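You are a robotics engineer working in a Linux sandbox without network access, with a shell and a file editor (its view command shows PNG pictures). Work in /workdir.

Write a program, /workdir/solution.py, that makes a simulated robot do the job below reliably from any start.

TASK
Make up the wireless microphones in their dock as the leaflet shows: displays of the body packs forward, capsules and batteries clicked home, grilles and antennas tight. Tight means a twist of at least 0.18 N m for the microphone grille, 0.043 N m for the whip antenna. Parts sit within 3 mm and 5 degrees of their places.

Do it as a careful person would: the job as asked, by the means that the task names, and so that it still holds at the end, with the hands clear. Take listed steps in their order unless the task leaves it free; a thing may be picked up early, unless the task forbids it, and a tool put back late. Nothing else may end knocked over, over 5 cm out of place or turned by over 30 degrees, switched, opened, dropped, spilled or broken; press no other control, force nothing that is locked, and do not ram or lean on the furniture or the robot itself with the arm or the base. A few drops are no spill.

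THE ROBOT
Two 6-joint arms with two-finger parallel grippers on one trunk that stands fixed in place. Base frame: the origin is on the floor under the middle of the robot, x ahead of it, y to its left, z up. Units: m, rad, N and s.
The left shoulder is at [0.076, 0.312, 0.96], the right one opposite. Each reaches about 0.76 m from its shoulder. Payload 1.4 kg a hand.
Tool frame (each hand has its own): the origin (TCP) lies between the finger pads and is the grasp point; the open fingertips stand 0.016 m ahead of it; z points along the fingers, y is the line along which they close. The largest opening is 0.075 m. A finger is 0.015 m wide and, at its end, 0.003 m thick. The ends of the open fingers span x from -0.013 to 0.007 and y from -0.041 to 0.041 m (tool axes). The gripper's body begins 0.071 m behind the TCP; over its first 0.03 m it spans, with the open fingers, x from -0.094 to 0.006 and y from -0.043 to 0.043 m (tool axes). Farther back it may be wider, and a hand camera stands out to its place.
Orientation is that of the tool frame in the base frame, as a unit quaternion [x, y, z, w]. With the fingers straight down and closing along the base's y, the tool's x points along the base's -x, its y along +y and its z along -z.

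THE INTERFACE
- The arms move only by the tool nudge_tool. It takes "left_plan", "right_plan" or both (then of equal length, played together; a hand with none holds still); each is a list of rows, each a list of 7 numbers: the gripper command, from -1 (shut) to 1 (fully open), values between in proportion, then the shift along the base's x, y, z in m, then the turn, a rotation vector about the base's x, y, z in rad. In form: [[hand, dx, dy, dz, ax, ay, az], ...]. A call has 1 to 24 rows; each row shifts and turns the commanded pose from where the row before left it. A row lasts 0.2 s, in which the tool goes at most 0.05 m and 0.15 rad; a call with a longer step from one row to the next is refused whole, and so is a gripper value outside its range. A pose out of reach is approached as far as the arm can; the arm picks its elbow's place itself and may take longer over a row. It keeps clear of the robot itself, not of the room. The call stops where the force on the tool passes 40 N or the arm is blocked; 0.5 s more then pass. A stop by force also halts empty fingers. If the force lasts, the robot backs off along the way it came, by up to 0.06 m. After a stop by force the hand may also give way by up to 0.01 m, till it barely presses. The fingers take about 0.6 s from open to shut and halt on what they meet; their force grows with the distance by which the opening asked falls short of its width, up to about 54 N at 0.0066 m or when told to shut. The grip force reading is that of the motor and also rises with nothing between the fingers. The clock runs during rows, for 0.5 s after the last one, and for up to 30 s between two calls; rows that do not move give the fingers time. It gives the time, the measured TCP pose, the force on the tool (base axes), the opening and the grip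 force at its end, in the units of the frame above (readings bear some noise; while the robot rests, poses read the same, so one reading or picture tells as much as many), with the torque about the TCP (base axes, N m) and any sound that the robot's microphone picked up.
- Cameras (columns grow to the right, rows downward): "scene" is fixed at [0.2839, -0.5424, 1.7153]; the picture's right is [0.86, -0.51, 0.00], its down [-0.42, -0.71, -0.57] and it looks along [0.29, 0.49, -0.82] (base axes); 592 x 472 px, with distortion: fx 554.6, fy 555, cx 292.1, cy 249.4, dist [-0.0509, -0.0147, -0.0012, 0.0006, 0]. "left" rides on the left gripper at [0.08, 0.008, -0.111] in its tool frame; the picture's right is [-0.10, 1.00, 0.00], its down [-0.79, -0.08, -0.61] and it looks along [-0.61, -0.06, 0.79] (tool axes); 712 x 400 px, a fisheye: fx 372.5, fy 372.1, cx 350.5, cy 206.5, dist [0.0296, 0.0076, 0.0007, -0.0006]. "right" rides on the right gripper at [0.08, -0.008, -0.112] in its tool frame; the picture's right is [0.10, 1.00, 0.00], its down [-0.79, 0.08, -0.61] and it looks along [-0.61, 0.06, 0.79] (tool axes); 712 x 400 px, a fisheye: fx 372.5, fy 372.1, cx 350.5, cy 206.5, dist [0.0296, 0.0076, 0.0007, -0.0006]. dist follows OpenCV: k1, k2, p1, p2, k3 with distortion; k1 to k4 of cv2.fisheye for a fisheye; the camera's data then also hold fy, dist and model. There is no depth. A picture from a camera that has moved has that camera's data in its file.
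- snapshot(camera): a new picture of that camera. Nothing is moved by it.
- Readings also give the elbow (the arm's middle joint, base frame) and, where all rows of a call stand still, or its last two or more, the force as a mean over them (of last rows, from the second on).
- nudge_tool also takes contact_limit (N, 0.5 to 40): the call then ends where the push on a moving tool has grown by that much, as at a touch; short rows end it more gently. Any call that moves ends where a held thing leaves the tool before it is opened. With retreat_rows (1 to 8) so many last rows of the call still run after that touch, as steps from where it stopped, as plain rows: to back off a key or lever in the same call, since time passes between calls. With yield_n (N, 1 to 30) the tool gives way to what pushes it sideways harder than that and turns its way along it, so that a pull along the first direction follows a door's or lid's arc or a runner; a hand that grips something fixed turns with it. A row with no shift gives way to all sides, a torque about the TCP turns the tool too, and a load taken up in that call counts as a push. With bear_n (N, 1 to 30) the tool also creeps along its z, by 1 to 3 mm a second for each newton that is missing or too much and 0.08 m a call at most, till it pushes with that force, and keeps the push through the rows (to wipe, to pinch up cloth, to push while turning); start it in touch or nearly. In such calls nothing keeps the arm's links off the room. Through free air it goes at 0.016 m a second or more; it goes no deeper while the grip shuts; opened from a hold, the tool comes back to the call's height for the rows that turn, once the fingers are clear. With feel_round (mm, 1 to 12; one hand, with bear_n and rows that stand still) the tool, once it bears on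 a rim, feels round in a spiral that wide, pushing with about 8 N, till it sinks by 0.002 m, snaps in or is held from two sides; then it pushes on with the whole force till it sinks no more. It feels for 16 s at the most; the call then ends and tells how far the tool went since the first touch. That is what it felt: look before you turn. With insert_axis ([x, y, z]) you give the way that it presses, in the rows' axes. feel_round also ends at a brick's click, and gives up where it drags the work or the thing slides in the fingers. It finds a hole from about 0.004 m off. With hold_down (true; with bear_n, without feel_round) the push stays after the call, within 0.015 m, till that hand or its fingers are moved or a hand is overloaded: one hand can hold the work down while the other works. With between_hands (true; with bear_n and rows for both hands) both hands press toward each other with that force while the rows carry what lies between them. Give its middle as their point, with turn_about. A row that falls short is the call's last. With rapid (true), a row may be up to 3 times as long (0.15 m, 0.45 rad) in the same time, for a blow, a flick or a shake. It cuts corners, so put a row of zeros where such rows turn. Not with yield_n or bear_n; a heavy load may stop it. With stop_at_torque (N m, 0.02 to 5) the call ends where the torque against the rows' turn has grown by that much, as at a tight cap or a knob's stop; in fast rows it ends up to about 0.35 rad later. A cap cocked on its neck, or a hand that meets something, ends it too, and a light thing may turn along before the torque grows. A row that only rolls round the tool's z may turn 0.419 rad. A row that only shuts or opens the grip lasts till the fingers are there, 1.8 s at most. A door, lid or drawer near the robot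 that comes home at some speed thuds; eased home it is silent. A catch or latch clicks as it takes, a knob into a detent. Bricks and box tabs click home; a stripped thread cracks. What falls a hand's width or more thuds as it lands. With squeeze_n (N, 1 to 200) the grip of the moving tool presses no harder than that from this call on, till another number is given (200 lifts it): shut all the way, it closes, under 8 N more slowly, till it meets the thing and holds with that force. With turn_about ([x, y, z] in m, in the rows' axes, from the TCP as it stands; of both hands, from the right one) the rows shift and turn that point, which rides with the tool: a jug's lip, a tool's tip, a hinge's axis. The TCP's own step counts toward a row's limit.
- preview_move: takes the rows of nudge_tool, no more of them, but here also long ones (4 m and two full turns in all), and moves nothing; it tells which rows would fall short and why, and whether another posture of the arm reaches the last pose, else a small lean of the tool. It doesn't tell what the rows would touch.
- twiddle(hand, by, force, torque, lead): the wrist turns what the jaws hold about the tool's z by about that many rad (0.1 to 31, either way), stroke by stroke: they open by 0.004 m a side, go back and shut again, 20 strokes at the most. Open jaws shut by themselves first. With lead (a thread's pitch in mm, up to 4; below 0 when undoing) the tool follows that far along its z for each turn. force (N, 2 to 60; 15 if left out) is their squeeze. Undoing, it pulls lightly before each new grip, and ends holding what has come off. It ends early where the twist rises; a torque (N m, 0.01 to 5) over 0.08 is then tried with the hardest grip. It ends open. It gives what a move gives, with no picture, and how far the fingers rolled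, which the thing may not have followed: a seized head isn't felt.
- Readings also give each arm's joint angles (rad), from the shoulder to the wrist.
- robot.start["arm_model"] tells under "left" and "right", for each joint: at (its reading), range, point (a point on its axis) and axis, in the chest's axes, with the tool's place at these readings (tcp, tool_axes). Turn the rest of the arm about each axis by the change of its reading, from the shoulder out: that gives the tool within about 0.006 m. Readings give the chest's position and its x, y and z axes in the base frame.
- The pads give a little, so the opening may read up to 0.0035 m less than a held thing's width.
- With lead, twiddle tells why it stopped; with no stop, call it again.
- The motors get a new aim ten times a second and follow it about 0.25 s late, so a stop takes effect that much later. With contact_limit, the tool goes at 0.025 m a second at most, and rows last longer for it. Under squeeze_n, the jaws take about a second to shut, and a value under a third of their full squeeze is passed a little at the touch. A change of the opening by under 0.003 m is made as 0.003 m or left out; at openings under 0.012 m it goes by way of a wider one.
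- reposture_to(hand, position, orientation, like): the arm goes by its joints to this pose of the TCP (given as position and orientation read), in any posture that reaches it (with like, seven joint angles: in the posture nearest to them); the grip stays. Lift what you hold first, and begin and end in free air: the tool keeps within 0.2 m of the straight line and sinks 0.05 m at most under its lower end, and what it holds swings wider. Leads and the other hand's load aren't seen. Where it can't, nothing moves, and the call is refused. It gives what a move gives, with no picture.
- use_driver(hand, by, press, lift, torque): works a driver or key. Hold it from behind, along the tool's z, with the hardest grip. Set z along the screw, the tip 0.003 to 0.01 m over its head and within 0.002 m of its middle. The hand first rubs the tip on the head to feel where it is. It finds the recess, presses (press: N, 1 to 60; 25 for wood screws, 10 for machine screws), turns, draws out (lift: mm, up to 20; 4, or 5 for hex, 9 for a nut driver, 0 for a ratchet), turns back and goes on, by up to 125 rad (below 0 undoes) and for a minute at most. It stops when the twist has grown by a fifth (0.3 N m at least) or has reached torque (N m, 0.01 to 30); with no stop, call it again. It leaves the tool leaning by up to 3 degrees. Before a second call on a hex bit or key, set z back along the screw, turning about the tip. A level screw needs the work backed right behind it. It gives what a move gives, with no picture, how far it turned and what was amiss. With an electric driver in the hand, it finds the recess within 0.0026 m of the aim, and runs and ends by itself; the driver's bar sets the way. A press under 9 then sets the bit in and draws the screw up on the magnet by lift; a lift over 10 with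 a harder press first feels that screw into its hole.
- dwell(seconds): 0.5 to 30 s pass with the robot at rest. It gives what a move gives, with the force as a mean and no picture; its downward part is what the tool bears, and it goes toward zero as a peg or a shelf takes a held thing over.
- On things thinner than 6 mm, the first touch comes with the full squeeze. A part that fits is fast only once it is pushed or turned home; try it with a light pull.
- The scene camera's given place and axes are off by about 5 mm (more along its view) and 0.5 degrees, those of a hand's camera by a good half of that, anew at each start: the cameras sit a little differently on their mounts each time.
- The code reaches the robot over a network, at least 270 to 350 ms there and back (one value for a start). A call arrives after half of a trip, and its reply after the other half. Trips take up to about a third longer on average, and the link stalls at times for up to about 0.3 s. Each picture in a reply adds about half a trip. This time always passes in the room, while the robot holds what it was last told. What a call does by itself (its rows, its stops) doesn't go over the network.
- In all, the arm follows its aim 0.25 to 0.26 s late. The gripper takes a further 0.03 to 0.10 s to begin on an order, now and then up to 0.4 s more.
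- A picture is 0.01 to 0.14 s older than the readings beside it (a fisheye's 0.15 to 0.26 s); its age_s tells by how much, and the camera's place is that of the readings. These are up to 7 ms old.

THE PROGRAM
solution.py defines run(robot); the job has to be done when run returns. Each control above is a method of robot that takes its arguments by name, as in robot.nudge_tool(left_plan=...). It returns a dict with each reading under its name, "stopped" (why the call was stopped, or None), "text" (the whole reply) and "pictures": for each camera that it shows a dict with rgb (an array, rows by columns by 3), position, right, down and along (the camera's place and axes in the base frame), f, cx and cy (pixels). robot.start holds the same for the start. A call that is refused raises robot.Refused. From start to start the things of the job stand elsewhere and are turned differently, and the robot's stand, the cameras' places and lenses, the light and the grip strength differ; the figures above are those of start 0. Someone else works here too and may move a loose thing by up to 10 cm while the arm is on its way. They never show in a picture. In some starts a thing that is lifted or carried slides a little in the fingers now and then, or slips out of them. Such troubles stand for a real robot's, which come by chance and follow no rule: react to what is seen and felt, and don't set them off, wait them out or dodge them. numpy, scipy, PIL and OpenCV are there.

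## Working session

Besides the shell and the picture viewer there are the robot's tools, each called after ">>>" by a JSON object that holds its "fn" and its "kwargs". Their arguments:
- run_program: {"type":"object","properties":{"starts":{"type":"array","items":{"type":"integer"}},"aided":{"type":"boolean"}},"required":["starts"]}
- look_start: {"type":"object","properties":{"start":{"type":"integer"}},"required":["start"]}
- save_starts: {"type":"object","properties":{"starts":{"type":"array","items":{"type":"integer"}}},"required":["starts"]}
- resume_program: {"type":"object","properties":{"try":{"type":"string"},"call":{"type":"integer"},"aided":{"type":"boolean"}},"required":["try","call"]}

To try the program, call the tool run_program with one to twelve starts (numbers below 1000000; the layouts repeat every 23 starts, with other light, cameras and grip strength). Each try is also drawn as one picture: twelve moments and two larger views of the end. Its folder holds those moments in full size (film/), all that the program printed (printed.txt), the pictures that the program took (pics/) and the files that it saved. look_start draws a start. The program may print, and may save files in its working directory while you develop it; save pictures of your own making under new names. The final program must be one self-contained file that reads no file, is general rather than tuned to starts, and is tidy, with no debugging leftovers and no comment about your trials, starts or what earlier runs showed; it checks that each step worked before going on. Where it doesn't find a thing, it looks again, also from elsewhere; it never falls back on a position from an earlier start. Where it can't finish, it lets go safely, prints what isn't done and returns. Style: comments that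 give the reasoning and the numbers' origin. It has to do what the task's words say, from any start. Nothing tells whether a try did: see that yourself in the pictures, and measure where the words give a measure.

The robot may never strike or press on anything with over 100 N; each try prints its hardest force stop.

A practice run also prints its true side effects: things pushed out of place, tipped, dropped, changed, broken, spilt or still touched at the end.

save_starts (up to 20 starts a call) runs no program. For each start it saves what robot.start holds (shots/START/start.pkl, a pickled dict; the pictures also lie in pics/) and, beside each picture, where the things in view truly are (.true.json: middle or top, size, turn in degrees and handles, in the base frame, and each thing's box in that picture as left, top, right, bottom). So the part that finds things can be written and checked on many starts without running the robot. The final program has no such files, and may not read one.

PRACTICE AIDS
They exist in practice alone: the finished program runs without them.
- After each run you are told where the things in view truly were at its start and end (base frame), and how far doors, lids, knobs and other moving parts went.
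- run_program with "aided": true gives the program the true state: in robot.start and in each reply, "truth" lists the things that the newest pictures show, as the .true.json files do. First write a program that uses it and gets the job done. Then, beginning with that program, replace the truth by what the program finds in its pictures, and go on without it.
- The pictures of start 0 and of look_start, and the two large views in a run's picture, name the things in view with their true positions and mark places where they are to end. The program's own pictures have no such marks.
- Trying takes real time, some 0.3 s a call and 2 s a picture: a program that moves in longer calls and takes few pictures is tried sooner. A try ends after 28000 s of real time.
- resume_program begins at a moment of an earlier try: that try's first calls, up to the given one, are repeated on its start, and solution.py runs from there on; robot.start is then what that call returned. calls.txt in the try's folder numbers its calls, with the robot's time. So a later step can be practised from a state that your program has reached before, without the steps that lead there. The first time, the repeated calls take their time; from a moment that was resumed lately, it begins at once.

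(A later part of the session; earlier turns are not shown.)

>>> {"fn": "run_program", "kwargs": {"starts": [231,232,233,234,235,236,237,238,239,240]}}

```text
start 231: the program ran to its end; ended at 2871 s after 1609 calls; force stops 0; side effects: none; picture: runs/068_start231/film.png
truly, at the start (base frame, m): charging dock middle [0.558, -0.013, 0.765], turned 110.0 degrees; microphone handle middle [0.45, 0.206, 0.758], turned -81.0 degrees; red channel ring middle [0.338, 0.135, 0.748], turned 65.0 degrees; microphone handle middle [0.424, 0.291, 0.758], turned -85.0 degrees; blue channel ring middle [0.371, -0.037, 0.748], turned -72.0 degrees; black body pack middle [0.561, -0.435, 0.786], turned 71.0 degrees; beige body pack middle [0.291, -0.443, 0.786], turned -87.0 degrees; microphone capsule middle [0.451, -0.263, 0.752], turned -132.0 degrees; microphone grille middle [0.458, -0.44, 0.77], turned -142.0 degrees; microphone capsule middle [0.33, 0.058, 0.752], turned -39.0 degrees; microphone grille middle [0.355, -0.173, 0.77], turned -31.0 degrees; whip antenna middle [0.38, -0.276, 0.788], turned -90.0 degrees; slim battery middle [0.629, -0.251, 0.749], turned -96.0 degrees; whip antenna middle [0.38, -0.316, 0.788], turned -90.0 degrees; slim battery middle [0.528, -0.249, 0.749], turned -9.0 degrees; parts holder middle [0.38, -0.338, 0.75], turned -90.0 degrees
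truly, at the end (base frame, m): charging dock middle [0.537, -0.013, 0.765], turned 102.0 degrees; microphone handle middle [0.555, -0.134, 0.834], turned -124.0 degrees; red channel ring middle [0.555, -0.133, 0.893], turned 15.0 degrees; microphone handle middle [0.538, -0.06, 0.834], turned -18.0 degrees; blue channel ring middle [0.538, -0.061, 0.893], turned 41.0 degrees; black body pack middle [0.52, 0.014, 0.796], turned 101.0 degrees; beige body pack middle [0.503, 0.094, 0.796], turned 102.0 degrees; microphone grille middle [0.538, -0.06, 0.927], turned -46.0 degrees; microphone grille middle [0.555, -0.134, 0.927], turned -116.0 degrees; whip antenna middle [0.518, 0.036, 0.876], turned -49.0 degrees; slim battery middle [0.507, 0.085, 0.817], turned 102.0 degrees; whip antenna middle [0.501, 0.116, 0.876], turned -39.0 degrees; slim battery middle [0.524, 0.006, 0.817], turned 101.0 degrees; parts holder middle [0.38, -0.338, 0.75], turned -90.0 degrees
CH2 grille: a pose is out of reach of the right arm
CH2 grille: a pose is out of reach of the right arm
CH3 antenna: the fingers did not get round the antenna

start 232: the program ran to its end; ended at 2991 s after 1779 calls; force stops 0; side effects: none; picture: runs/068_start232/film.png
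truly, at the start (base frame, m): charging dock middle [0.59, 0.06, 0.765], turned -90.0 degrees; microphone handle middle [0.564, 0.298, 0.758], turned -88.0 degrees; red channel ring middle [0.718, 0.011, 0.748], turned 158.0 degrees; microphone handle middle [0.519, 0.397, 0.758], turned -81.0 degrees; blue channel ring middle [0.455, 0.032, 0.748], turned -74.0 degrees; black body pack middle [0.473, -0.136, 0.786], turned 44.0 degrees; beige body pack middle [0.673, -0.353, 0.786], turned -172.0 degrees; microphone capsule middle [0.398, 0.265, 0.752], turned -59.0 degrees; microphone grille middle [0.483, 0.099, 0.77], turned 19.0 degrees; microphone capsule middle [0.389, 0.088, 0.752], turned 58.0 degrees; microphone grille middle [0.499, 0.217, 0.77], turned 88.0 degrees; whip antenna middle [0.594, -0.179, 0.788], turned -89.0 degrees; slim battery middle [0.438, -0.272, 0.749], turned 68.0 degrees; whip antenna middle [0.594, -0.219, 0.788], turned -89.0 degrees; slim battery middle [0.411, -0.051, 0.749], turned 40.0 degrees
truly, at the end (base frame, m): charging dock middle [0.567, 0.137, 0.765], turned -95.0 degrees; microphone handle middle [0.586, 0.258, 0.834], turned -138.0 degrees; red channel ring middle [0.586, 0.259, 0.893], turned -110.0 degrees; microphone handle middle [0.579, 0.183, 0.834], turned 127.0 degrees; blue channel ring middle [0.578, 0.183, 0.893], turned -164.0 degrees; black body pack middle [0.575, 0.106, 0.796], turned -95.0 degrees; beige body pack middle [0.566, 0.025, 0.796], turned -96.0 degrees; microphone grille middle [0.586, 0.258, 0.927], turned -21.0 degrees; microphone grille middle [0.579, 0.183, 0.927], turned -90.0 degrees; whip antenna middle [0.57, 0.085, 0.876], turned -27.0 degrees; slim battery middle [0.565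, 0.034, 0.818], turned 84.0 degrees; whip antenna middle [0.561, 0.003, 0.876], turned -46.0 degrees; slim battery middle [0.573, 0.115, 0.818], turned 85.0 degrees
CH1 red ring: the fingers did not get round the red ring
CH1 capsule: the left arm did not get where it was sent
CH1 grille: the grille is not where it was thought to be
CH2 grille: the grille is not where it was thought to be
CH2 grille: the grille is not where it was thought to be

start 233: the program ran to its end; ended at 2833 s after 1618 calls; force stops 0; side effects: none; picture: runs/068_start233/film.png
truly, at the start (base frame, m): charging dock middle [0.642, 0.121, 0.765], turned 86.0 degrees; microphone handle middle [0.46, 0.366, 0.758], turned -86.0 degrees; red channel ring middle [0.51, 0.25, 0.748], turned 64.0 degrees; microphone handle middle [0.556, 0.433, 0.758], turned -90.0 degrees; blue channel ring middle [0.404, 0.129, 0.748], turned -90.0 degrees; black body pack middle [0.47, -0.362, 0.786], turned 95.0 degrees; beige body pack middle [0.506, -0.11, 0.786], turned -92.0 degrees; microphone capsule middle [0.36, 0.279, 0.752], turned 128.0 degrees; microphone grille middle [0.501, 0.149, 0.77], turned -154.0 degrees; microphone capsule middle [0.638, -0.118, 0.752], turned -93.0 degrees; microphone grille middle [0.512, 0.039, 0.77], turned -79.0 degrees; whip antenna middle [0.43, -0.126, 0.788], turned -90.0 degrees; slim battery middle [0.373, 0.039, 0.749], turned -54.0 degrees; whip antenna middle [0.43, -0.166, 0.788], turned -90.0 degrees; slim battery middle [0.352, -0.103, 0.749], turned -136.0 degrees; parts holder middle [0.43, -0.188, 0.75], turned -90.0 degrees
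truly, at the end (base frame, m): charging dock middle [0.635, 0.122, 0.765], turned 84.0 degrees; microphone handle middle [0.614, 0.001, 0.834], turned -102.0 degrees; red channel ring middle [0.614, 0.002, 0.893], turned 6.0 degrees; microphone handle middle [0.622, 0.077, 0.834], turned -38.0 degrees; blue channel ring middle [0.622, 0.077, 0.893], turned -57.0 degrees; black body pack middle [0.628, 0.153, 0.796], turned 83.0 degrees; beige body pack middle [0.637, 0.234, 0.796], turned 83.0 degrees; microphone grille middle [0.622, 0.077, 0.927], turned -136.0 degrees; microphone grille middle [0.614, 0.001, 0.927], turned -145.0 degrees; whip antenna middle [0.633, 0.174, 0.876], turned -37.0 degrees; slim battery middle [0.629, 0.144, 0.818], turned 83.0 degrees; whip antenna middle [0.642, 0.256, 0.876], turned -25.0 degrees; slim battery middle [0.638, 0.225, 0.818], turned 83.0 degrees
CH2 capsule: the right arm was stopped: stopped in row 4 (right hand): the held thing left the tool; the commanded pose is now the measured one
the capsule slipped out of the right hand
CH4 battery: something lies where the battery was to be put

start 234: the program ran to its end; ended at 3110 s after 1767 calls; force stops 0; side effects: none; picture: runs/068_start234/film.png
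truly, at the start (base frame, m): charging dock middle [0.561, 0.292, 0.765], turned 9.0 degrees; microphone handle middle [0.511, 0.409, 0.758], turned -88.0 degrees; red channel ring middle [0.585, 0.532, 0.748], turned 86.0 degrees; microphone handle middle [0.491, 0.476, 0.758], turned -93.0 degrees; blue channel ring middle [0.461, -0.004, 0.748], turned 73.0 degrees; black body pack middle [0.398, -0.281, 0.786], turned -139.0 degrees; beige body pack middle [0.552, 0.041, 0.786], turned 100.0 degrees; microphone capsule middle [0.416, 0.08, 0.752], turned -6.0 degrees; microphone grille middle [0.625, 0.164, 0.77], turned 43.0 degrees; microphone capsule middle [0.483, 0.127, 0.752], turned -147.0 degrees; microphone grille middle [0.686, 0.063, 0.77], turned 79.0 degrees; whip antenna middle [0.519, -0.074, 0.788], turned -106.0 degrees; slim battery middle [0.497, -0.314, 0.749], turned -37.0 degrees; whip antenna middle [0.507, -0.113, 0.788], turned -106.0 degrees; slim battery middle [0.357, -0.108, 0.749], turned -76.0 degrees; parts holder middle [0.501, -0.134, 0.75], turned -106.0 degrees
truly, at the end (base frame, m): charging dock middle [0.509, 0.198, 0.765], turned -24.0 degrees; microphone handle middle [0.401, 0.256, 0.834], turned 47.0 degrees; red channel ring middle [0.402, 0.256, 0.893], turned -161.0 degrees; microphone handle middle [0.469, 0.225, 0.834], turned -25.0 degrees; blue channel ring middle [0.47, 0.225, 0.893], turned -108.0 degrees; black body pack middle [0.54, 0.195, 0.796], turned -26.0 degrees; beige body pack middle [0.615, 0.162, 0.796], turned -26.0 degrees; microphone grille middle [0.401, 0.256, 0.927], turned 166.0 degrees; microphone grille middle [0.469, 0.225, 0.927], turned -140.0 degrees; whip antenna middle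 [0.559, 0.184, 0.876], turned -34.0 degrees; slim battery middle [0.606, 0.164, 0.817], turned 154.0 degrees; whip antenna middle [0.634, 0.15, 0.876], turned -43.0 degrees; slim battery middle [0.531, 0.198, 0.817], turned 154.0 degrees

start 235: the program ran to its end; ended at 3225 s after 1890 calls; force stops 0; side effects: none; picture: runs/068_start235/film.png
truly, at the start (base frame, m): charging dock middle [0.577, -0.155, 0.765], turned -88.0 degrees; microphone handle middle [0.49, 0.101, 0.758], turned -96.0 degrees; red channel ring middle [0.476, 0.031, 0.748], turned -40.0 degrees; microphone handle middle [0.53, 0.208, 0.758], turned -125.0 degrees; blue channel ring middle [0.479, -0.063, 0.748], turned 160.0 degrees; black body pack middle [0.392, -0.173, 0.786], turned 104.0 degrees; beige body pack middle [0.417, -0.297, 0.786], turned 96.0 degrees; microphone capsule middle [0.476, -0.161, 0.752], turned -42.0 degrees; microphone grille middle [0.476, -0.227, 0.77], turned -88.0 degrees; microphone capsule middle [0.63, 0.056, 0.752], turned -65.0 degrees; microphone grille middle [0.693, -0.547, 0.77], turned 6.0 degrees; whip antenna middle [0.48, -0.376, 0.788], turned -90.0 degrees; slim battery middle [0.54, -0.502, 0.773], turned -127.0 degrees; whip antenna middle [0.48, -0.416, 0.788], turned -90.0 degrees; slim battery middle [0.405, -0.406, 0.749], turned 46.0 degrees; parts holder middle [0.48, -0.438, 0.75], turned -90.0 degrees
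truly, at the end (base frame, m): charging dock middle [0.577, -0.158, 0.765], turned -88.0 degrees; microphone handle middle [0.58, -0.036, 0.834], turned 110.0 degrees; red channel ring middle [0.58, -0.036, 0.893], turned 170.0 degrees; microphone handle middle [0.582, -0.112, 0.834], turned -94.0 degrees; blue channel ring middle [0.582, -0.111, 0.893], turned 177.0 degrees; black body pack middle [0.588, -0.188, 0.796], turned -89.0 degrees; beige body pack middle [0.591, -0.27, 0.796], turned -88.0 degrees; microphone grille middle [0.58, -0.036, 0.927], turned 70.0 degrees; microphone grille middle [0.582, -0.112, 0.927], turned 49.0 degrees; whip antenna middle [0.586, -0.21, 0.876], turned -48.0 degrees; slim battery middle [0.589, -0.262, 0.817], turned -88.0 degrees; whip antenna middle [0.59, -0.293, 0.876], turned -58.0 degrees; slim battery middle [0.585, -0.179, 0.818], turned 91.0 degrees; parts holder middle [0.48, -0.438, 0.75], turned -90.0 degrees
CH1 capsule: the capsule is not where it was thought to be
CH1 grille: the CH1 grille did not come tight

start 236: the program ran to its end; ended at 2722 s after 1540 calls; force stops 0; side effects: none; picture: runs/068_start236/film.png
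truly, at the start (base frame, m): charging dock middle [0.583, 0.03, 0.765], turned -74.0 degrees; microphone handle middle [0.46, 0.257, 0.758], turned -81.0 degrees; red channel ring middle [0.444, -0.122, 0.748], turned 129.0 degrees; microphone handle middle [0.522, 0.374, 0.758], turned -117.0 degrees; blue channel ring middle [0.374, 0.156, 0.748], turned 8.0 degrees; black body pack middle [0.36, -0.289, 0.786], turned 108.0 degrees; beige body pack middle [0.52, -0.373, 0.786], turned -153.0 degrees; microphone capsule middle [0.411, 0.044, 0.752], turned -65.0 degrees; microphone grille middle [0.542, -0.206, 0.77], turned -169.0 degrees; microphone capsule middle [0.363, 0.06, 0.752], turned 179.0 degrees; microphone grille middle [0.353, -0.207, 0.77], turned 176.0 degrees; whip antenna middle [0.43, -0.226, 0.788], turned -90.0 degrees; slim battery middle [0.644, -0.193, 0.749], turned -41.0 degrees; whip antenna middle [0.43, -0.266, 0.788], turned -90.0 degrees; slim battery middle [0.608, -0.288, 0.749], turned 89.0 degrees; parts holder middle [0.43, -0.288, 0.75], turned -90.0 degrees
truly, at the end (base frame, m): charging dock middle [0.584, 0.027, 0.765], turned -74.0 degrees; microphone handle middle [0.557, 0.148, 0.834], turned 138.0 degrees; red channel ring middle [0.558, 0.148, 0.893], turned 18.0 degrees; microphone handle middle [0.578, 0.074, 0.834], turned 124.0 degrees; blue channel ring middle [0.579, 0.074, 0.893], turned -146.0 degrees; black body pack middle [0.601, 0.001, 0.796], turned -74.0 degrees; beige body pack middle [0.625, -0.078, 0.796], turned -74.0 degrees; microphone grille middle [0.557, 0.148, 0.927], turned 65.0 degrees; microphone grille middle [0.578, 0.074, 0.927], turned 4.0 degrees; whip antenna middle [0.606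, -0.021, 0.876], turned -23.0 degrees; slim battery middle [0.597, 0.009, 0.817], turned 106.0 degrees; whip antenna middle [0.629, -0.099, 0.876], turned -15.0 degrees; slim battery middle [0.62, -0.069, 0.818], turned 107.0 degrees; parts holder middle [0.43, -0.287, 0.75], turned -90.0 degrees
CH4 battery: the battery lies otherwise than planned for

start 237: the program ran to its end; ended at 2654 s after 1562 calls; force stops 0; side effects: none; picture: runs/068_start237/film.png
truly, at the start (base frame, m): charging dock middle [0.627, -0.04, 0.765], turned 87.0 degrees; microphone handle middle [0.558, 0.201, 0.758], turned -88.0 degrees; red channel ring middle [0.371, 0.216, 0.748], turned 151.0 degrees; microphone handle middle [0.521, 0.294, 0.758], turned -94.0 degrees; blue channel ring middle [0.405, 0.149, 0.748], turned 81.0 degrees; black body pack middle [0.531, -0.407, 0.786], turned 73.0 degrees; beige body pack middle [0.356, -0.378, 0.786], turned 125.0 degrees; microphone capsule middle [0.357, -0.028, 0.752], turned -31.0 degrees; microphone grille middle [0.461, -0.199, 0.77], turned -8.0 degrees; microphone capsule middle [0.416, -0.116, 0.752], turned -9.0 degrees; microphone grille middle [0.665, -0.455, 0.77], turned 77.0 degrees; whip antenna middle [0.43, -0.276, 0.788], turned -90.0 degrees; slim battery middle [0.483, -0.287, 0.773], turned -59.0 degrees; whip antenna middle [0.43, -0.316, 0.788], turned -90.0 degrees; slim battery middle [0.616, -0.28, 0.749], turned -12.0 degrees; parts holder middle [0.43, -0.338, 0.75], turned -90.0 degrees
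truly, at the end (base frame, m): charging dock middle [0.623, -0.039, 0.765], turned 85.0 degrees; microphone handle middle [0.605, -0.16, 0.834], turned 22.0 degrees; red channel ring middle [0.605, -0.16, 0.893], turned -108.0 degrees; microphone handle middle [0.611, -0.084, 0.834], turned -17.0 degrees; blue channel ring middle [0.612, -0.084, 0.893], turned 157.0 degrees; black body pack middle [0.616, -0.008, 0.796], turned 84.0 degrees; beige body pack middle [0.623, 0.074, 0.796], turned 86.0 degrees; microphone grille middle [0.605, -0.16, 0.927], turned 146.0 degrees; microphone grille middle [0.611, -0.084, 0.927], turned 137.0 degrees; whip antenna middle [0.62, 0.014, 0.876], turned -47.0 degrees; slim battery middle [0.624, 0.065, 0.818], turned -94.0 degrees; whip antenna middle [0.627, 0.096, 0.876], turned -35.0 degrees; slim battery middle [0.617, -0.017, 0.817], turned 84.0 degrees; parts holder middle [0.431, -0.336, 0.75], turned -90.0 degrees
CH4 battery: a pose is out of reach of the right arm
a pose is out of reach of the right arm
a pose is out of reach of the right arm

start 238: the program ran to its end; ended at 2961 s after 1739 calls; force stops 0; side effects: none; picture: runs/068_start238/film.png
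truly, at the start (base frame, m): charging dock middle [0.69, -0.066, 0.765], turned 95.0 degrees; microphone handle middle [0.677, 0.253, 0.758], turned -79.0 degrees; red channel ring middle [0.486, 0.202, 0.748], turned -66.0 degrees; microphone handle middle [0.518, 0.403, 0.758], turned -121.0 degrees; blue channel ring middle [0.411, 0.161, 0.748], turned 126.0 degrees; black body pack middle [0.643, -0.347, 0.786], turned -126.0 degrees; beige body pack middle [0.499, -0.093, 0.786], turned 14.0 degrees; microphone capsule middle [0.586, -0.07, 0.752], turned 9.0 degrees; microphone grille middle [0.635, 0.167, 0.77], turned 143.0 degrees; microphone capsule middle [0.411, -0.144, 0.752], turned -142.0 degrees; microphone grille middle [0.507, 0.075, 0.77], turned 93.0 degrees; whip antenna middle [0.48, -0.176, 0.788], turned -90.0 degrees; slim battery middle [0.567, -0.237, 0.749], turned -4.0 degrees; whip antenna middle [0.48, -0.216, 0.788], turned -90.0 degrees; slim battery middle [0.4, -0.253, 0.749], turned 19.0 degrees; parts holder middle [0.48, -0.238, 0.75], turned -90.0 degrees
truly, at the end (base frame, m): charging dock middle [0.689, -0.063, 0.765], turned 95.0 degrees; microphone handle middle [0.692, -0.186, 0.834], turned -27.0 degrees; red channel ring middle [0.692, -0.186, 0.893], turned -63.0 degrees; microphone handle middle [0.685, -0.109, 0.834], turned -7.0 degrees; blue channel ring middle [0.684, -0.109, 0.893], turned -159.0 degrees; black body pack middle [0.676, -0.034, 0.796], turned 95.0 degrees; beige body pack middle [0.669, 0.048, 0.796], turned 93.0 degrees; microphone grille middle [0.685, -0.109, 0.927], turned 177.0 degrees; microphone grille middle [0.692, -0.186, 0.927], turned 83.0 degrees; whip antenna middle [0.676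, -0.012, 0.876], turned -54.0 degrees; slim battery middle [0.679, -0.043, 0.817], turned 95.0 degrees; whip antenna middle [0.67, 0.07, 0.876], turned -45.0 degrees; slim battery middle [0.672, 0.039, 0.817], turned 93.0 degrees

start 239: the program ran to its end; ended at 2765 s after 1572 calls; force stops 0; side effects: none; picture: runs/068_start239/film.png
truly, at the start (base frame, m): charging dock middle [0.594, 0.019, 0.765], turned -78.0 degrees; microphone handle middle [0.524, 0.227, 0.758], turned -86.0 degrees; red channel ring middle [0.362, 0.027, 0.748], turned -68.0 degrees; microphone handle middle [0.42, 0.345, 0.758], turned -83.0 degrees; blue channel ring middle [0.39, 0.179, 0.748], turned -111.0 degrees; black body pack middle [0.435, -0.432, 0.786], turned -159.0 degrees; beige body pack middle [0.671, -0.28, 0.786], turned -172.0 degrees; microphone capsule middle [0.421, 0.037, 0.752], turned 17.0 degrees; microphone grille middle [0.357, -0.152, 0.77], turned -20.0 degrees; microphone capsule middle [0.479, -0.045, 0.752], turned 175.0 degrees; microphone grille middle [0.468, 0.095, 0.77], turned 3.0 degrees; whip antenna middle [0.441, -0.152, 0.788], turned -89.0 degrees; slim battery middle [0.576, -0.205, 0.749], turned 152.0 degrees; whip antenna middle [0.442, -0.192, 0.788], turned -89.0 degrees; slim battery middle [0.366, -0.324, 0.749], turned 160.0 degrees; parts holder middle [0.443, -0.214, 0.75], turned -89.0 degrees
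truly, at the end (base frame, m): charging dock middle [0.594, 0.018, 0.765], turned -78.0 degrees; microphone handle middle [0.592, 0.064, 0.834], turned -87.0 degrees; red channel ring middle [0.577, 0.139, 0.893], turned -85.0 degrees; microphone handle middle [0.577, 0.14, 0.834], turned -138.0 degrees; blue channel ring middle [0.592, 0.065, 0.893], turned -136.0 degrees; black body pack middle [0.61, -0.01, 0.796], turned -79.0 degrees; beige body pack middle [0.627, -0.09, 0.796], turned -79.0 degrees; microphone grille middle [0.592, 0.064, 0.927], turned -31.0 degrees; microphone grille middle [0.577, 0.14, 0.927], turned -38.0 degrees; whip antenna middle [0.612, -0.032, 0.876], turned -40.0 degrees; slim battery middle [0.606, -0.001, 0.817], turned 101.0 degrees; whip antenna middle [0.629, -0.112, 0.876], turned -98.0 degrees; slim battery middle [0.623, -0.081, 0.817], turned 101.0 degrees
CH1 handle: the handle slipped out of the left hand
the left arm was stopped: stopped in row 1 (left hand): the held thing left the tool; the commanded pose is now the measured one

start 240: the program ran to its end; ended at 2754 s after 1614 calls; force stops 0; side effects: none; picture: runs/068_start240/film.png
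truly, at the start (base frame, m): charging dock middle [0.621, -0.055, 0.765], turned -78.0 degrees; microphone handle middle [0.491, 0.155, 0.758], turned -87.0 degrees; red channel ring middle [0.356, 0.215, 0.748], turned -162.0 degrees; microphone handle middle [0.524, 0.266, 0.758], turned -98.0 degrees; blue channel ring middle [0.373, -0.008, 0.748], turned 79.0 degrees; black body pack middle [0.623, -0.322, 0.786], turned -32.0 degrees; beige body pack middle [0.504, -0.131, 0.786], turned -88.0 degrees; microphone capsule middle [0.356, 0.094, 0.752], turned 89.0 degrees; microphone grille middle [0.399, -0.141, 0.77], turned -8.0 degrees; microphone capsule middle [0.374, -0.243, 0.752], turned -33.0 degrees; microphone grille middle [0.483, 0.017, 0.77], turned 13.0 degrees; whip antenna middle [0.408, -0.348, 0.788], turned -90.0 degrees; slim battery middle [0.479, -0.252, 0.749], turned -169.0 degrees; whip antenna middle [0.408, -0.388, 0.788], turned -90.0 degrees; slim battery middle [0.613, -0.544, 0.749], turned 6.0 degrees; parts holder middle [0.409, -0.41, 0.75], turned -90.0 degrees
truly, at the end (base frame, m): charging dock middle [0.621, -0.057, 0.765], turned -78.0 degrees; microphone handle middle [0.603, 0.065, 0.834], turned -139.0 degrees; red channel ring middle [0.604, 0.065, 0.893], turned 142.0 degrees; microphone handle middle [0.619, -0.01, 0.834], turned -58.0 degrees; blue channel ring middle [0.619, -0.009, 0.893], turned 112.0 degrees; black body pack middle [0.637, -0.084, 0.796], turned -78.0 degrees; beige body pack middle [0.654, -0.164, 0.796], turned -78.0 degrees; microphone grille middle [0.619, -0.01, 0.927], turned 31.0 degrees; microphone grille middle [0.603, 0.065, 0.927], turned -10.0 degrees; whip antenna middle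 [0.64, -0.106, 0.876], turned -7.0 degrees; slim battery middle [0.633, -0.075, 0.817], turned 102.0 degrees; whip antenna middle [0.656, -0.186, 0.876], turned -8.0 degrees; slim battery middle [0.65, -0.156, 0.818], turned 102.0 degrees; parts holder middle [0.408, -0.41, 0.75], turned -90.0 degrees
```

```bash
cd /workdir; cmp solution.py dev/final_068.py && echo same; grep -n "^SOCKETS\|^POCKETS\|SOCKETS, POCKETS" solution.py; python3 - <<'E'
import numpy as np, glob, solution as S
from PIL import Image, ImageDraw
# dock x,y,deg | red ring, blue ring, grille1, grille2, black pack(+deg), beige pack(+deg), antennas, batteries
D={231:[(537,-13,102),(555,-133),(538,-61),(555,-134),(538,-60),(520,14,101),(503,94,102),(518,36),(501,116),(524,6),(507,85)],
232:[(567,137,-95),(586,259),(578,183),(586,258),(579,183),(575,106,-95),(566,25,-96),(570,85),(561,3),(573,115),(565,34)],
233:[(635,122,84),(614,2),(622,77),(614,1),(622,77),(628,153,83),(637,234,83),(633,174),(642,256),(629,144),(638,225)],
234:[(509,198,-24),(402,256),(470,225),(401,256),(469,225),(540,195,-26),(615,162,-26),(559,184),(634,150),(531,198),(606,164)],
235:[(577,-158,-88),(580,-36),(582,-111),(580,-36),(582,-112),(588,-188,-89),(591,-270,-88),(586,-210),(590,-293),(585,-179),(589,-262)],
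236:[(584,27,-74),(558,148),(579,74),(557,148),(578,74),(601,1,-74),(625,-78,-74),(606,-21),(629,-99),(597,9),(620,-69)],
237:[(623,-39,85),(605,-160),(612,-84),(605,-160),(611,-84),(616,-8,84),(623,74,86),(620,14),(627,96),(617,-17),(624,65)],
238:[(689,-63,95),(692,-186),(684,-109),(692,-186),(685,-109),(676,-34,95),(669,48,93),(676,-12),(670,70),(679,-43),(672,39)],
239:[(594,18,-78),(577,139),(592,65),(577,140),(592,64),(610,-10,-79),(627,-90,-79),(612,-32),(629,-112),(606,-1),(623,-81)],
240:[(621,-57,-78),(604,65),(619,-9),(603,65),(619,-10),(637,-84,-78),(654,-164,-78),(640,-106),(656,-186),(633,-75),(650,-156)]}
so,po=np.array(S.SOCKETS,float),np.array(S.POCKETS,float)+[0,.5]
pc=S.BLACK_PACK.centre[:2]*1e3; dc=S.DOCK.centre[:2]*1e3
want=np.vstack([so,so,po+pc,po+[22,0],po+[-9,0]])
for s,v in D.items():
    a=np.radians(v[0][2]);R=np.array([[np.cos(a),np.sin(a)],[-np.sin(a),np.cos(a)]])
    loc=np.array([R@(np.array(p[:2])-v[0][:2]) for p in v[1:]])+dc
    print(s,np.round(np.linalg.norm(loc-want,axis=1),1),'pack turn',v[5][2]-v[0][2],v[6][2]-v[0][2])
W=Image.new('RGB',(4*500,5*281))
for i,s in enumerate(D):
    fs=sorted(glob.glob('runs/068_start%d/pics/*.png'%s),key=lambda f:int(f.split('/')[-1].split('_')[0]))
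    for j,f in enumerate((fs[-5],fs[-2])):
        k=2*i+j; im=Image.open(f).resize((500,281));ImageDraw.Draw(im).text((4,4),str(s),fill='red');W.paste(im,(k%4*500,k//4*281))
W.save('/tmp/end068.png')
E
```

```text
same
305:SOCKETS, POCKETS, DOCK_TOP = ((-122, 8), (-46, 8)), ((30, 8), (112, 8)), 46
231 [1.1 1.5 0.5 0.8 0.8 0.9 0.2 0.4 0.4 1. ] pack turn -1 0
232 [1.2 1.3 0.4 0.9 0.5 1.5 1.1 2.8 0.7 1.5] pack turn 0 -1
233 [0.6 0.3 0.6 0.3 0.1 0.6 1.2 1.5 0.3 0.8] pack turn -1 -1
234 [1.6 1.  1.1 1.6 0.6 0.5 1.1 1.5 1.  0.6] pack turn -2 -2
235 [0.8 1.6 0.8 1.4 0.4 0.4 1.4 1.4 1.3 1.4] pack turn -1 0
236 [1.5 0.6 1.9 1.2 1.1 0.4 0.6 0.5 1.  0.9] pack turn 0 0
237 [0.6 1.  0.6 0.1 0.6 0.7 1.  1.1 0.7 0.8] pack turn -1 1
238 [0.8 1.2 0.8 0.5 0.2 0.3 0.1 1.2 0.3 0.5] pack turn 0 -2
239 [0.5 0.4 1.1 0.7 0.8 0.6 1.4 1.4 0.7 0.7] pack turn -1 -1
240 [1.1 1.4 1.1 0.4 0.3 0.5 0.2 1.2 1.  0.7] pack turn 0 0
```

View /tmp/end068.png

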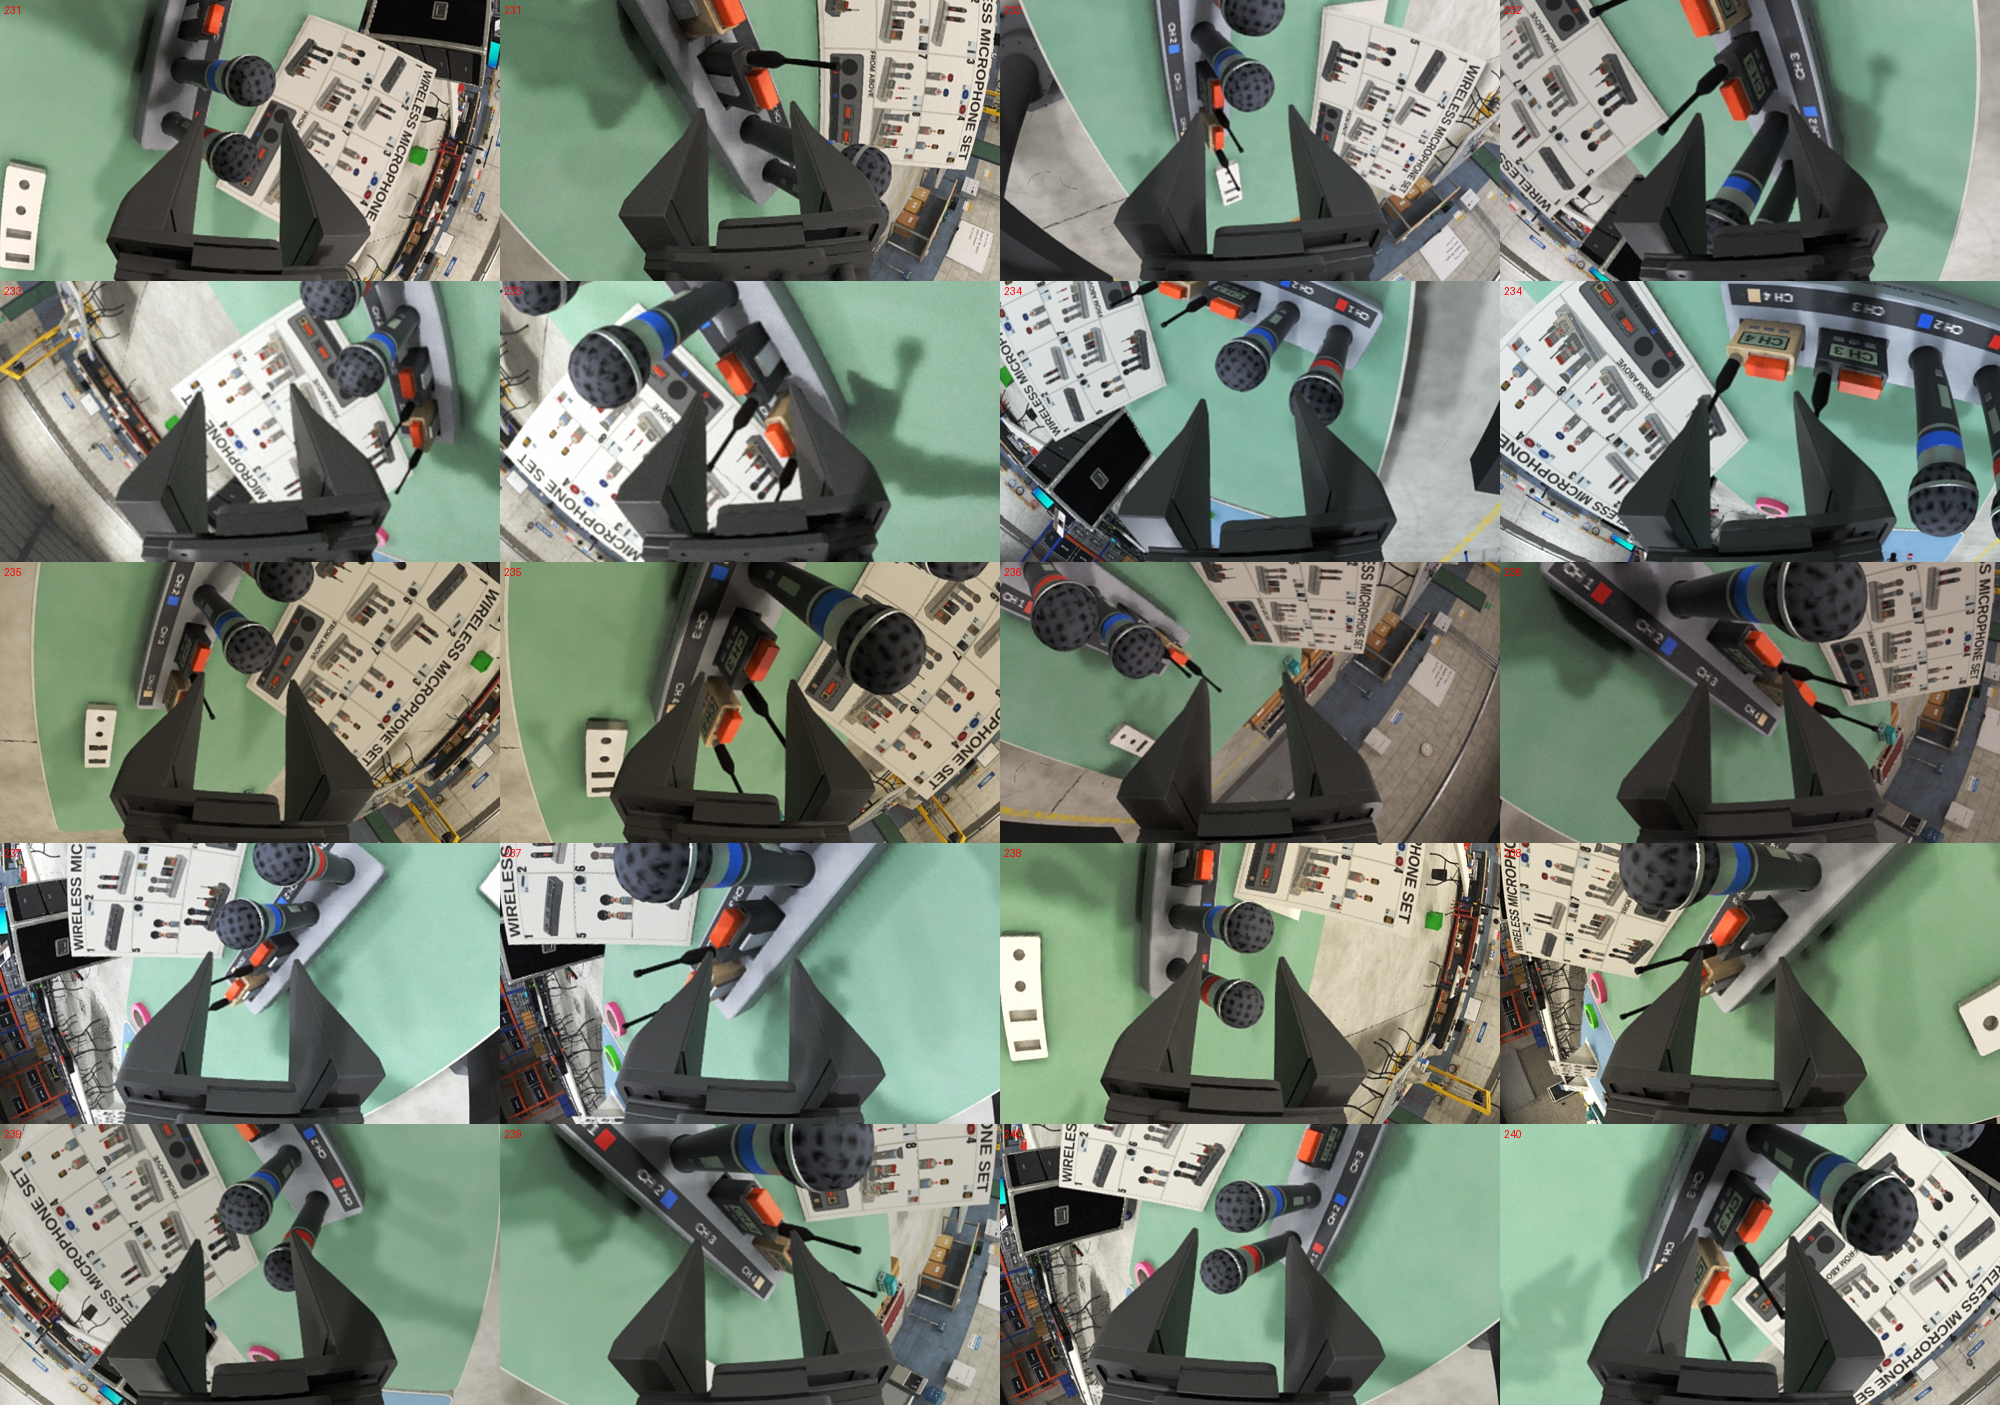

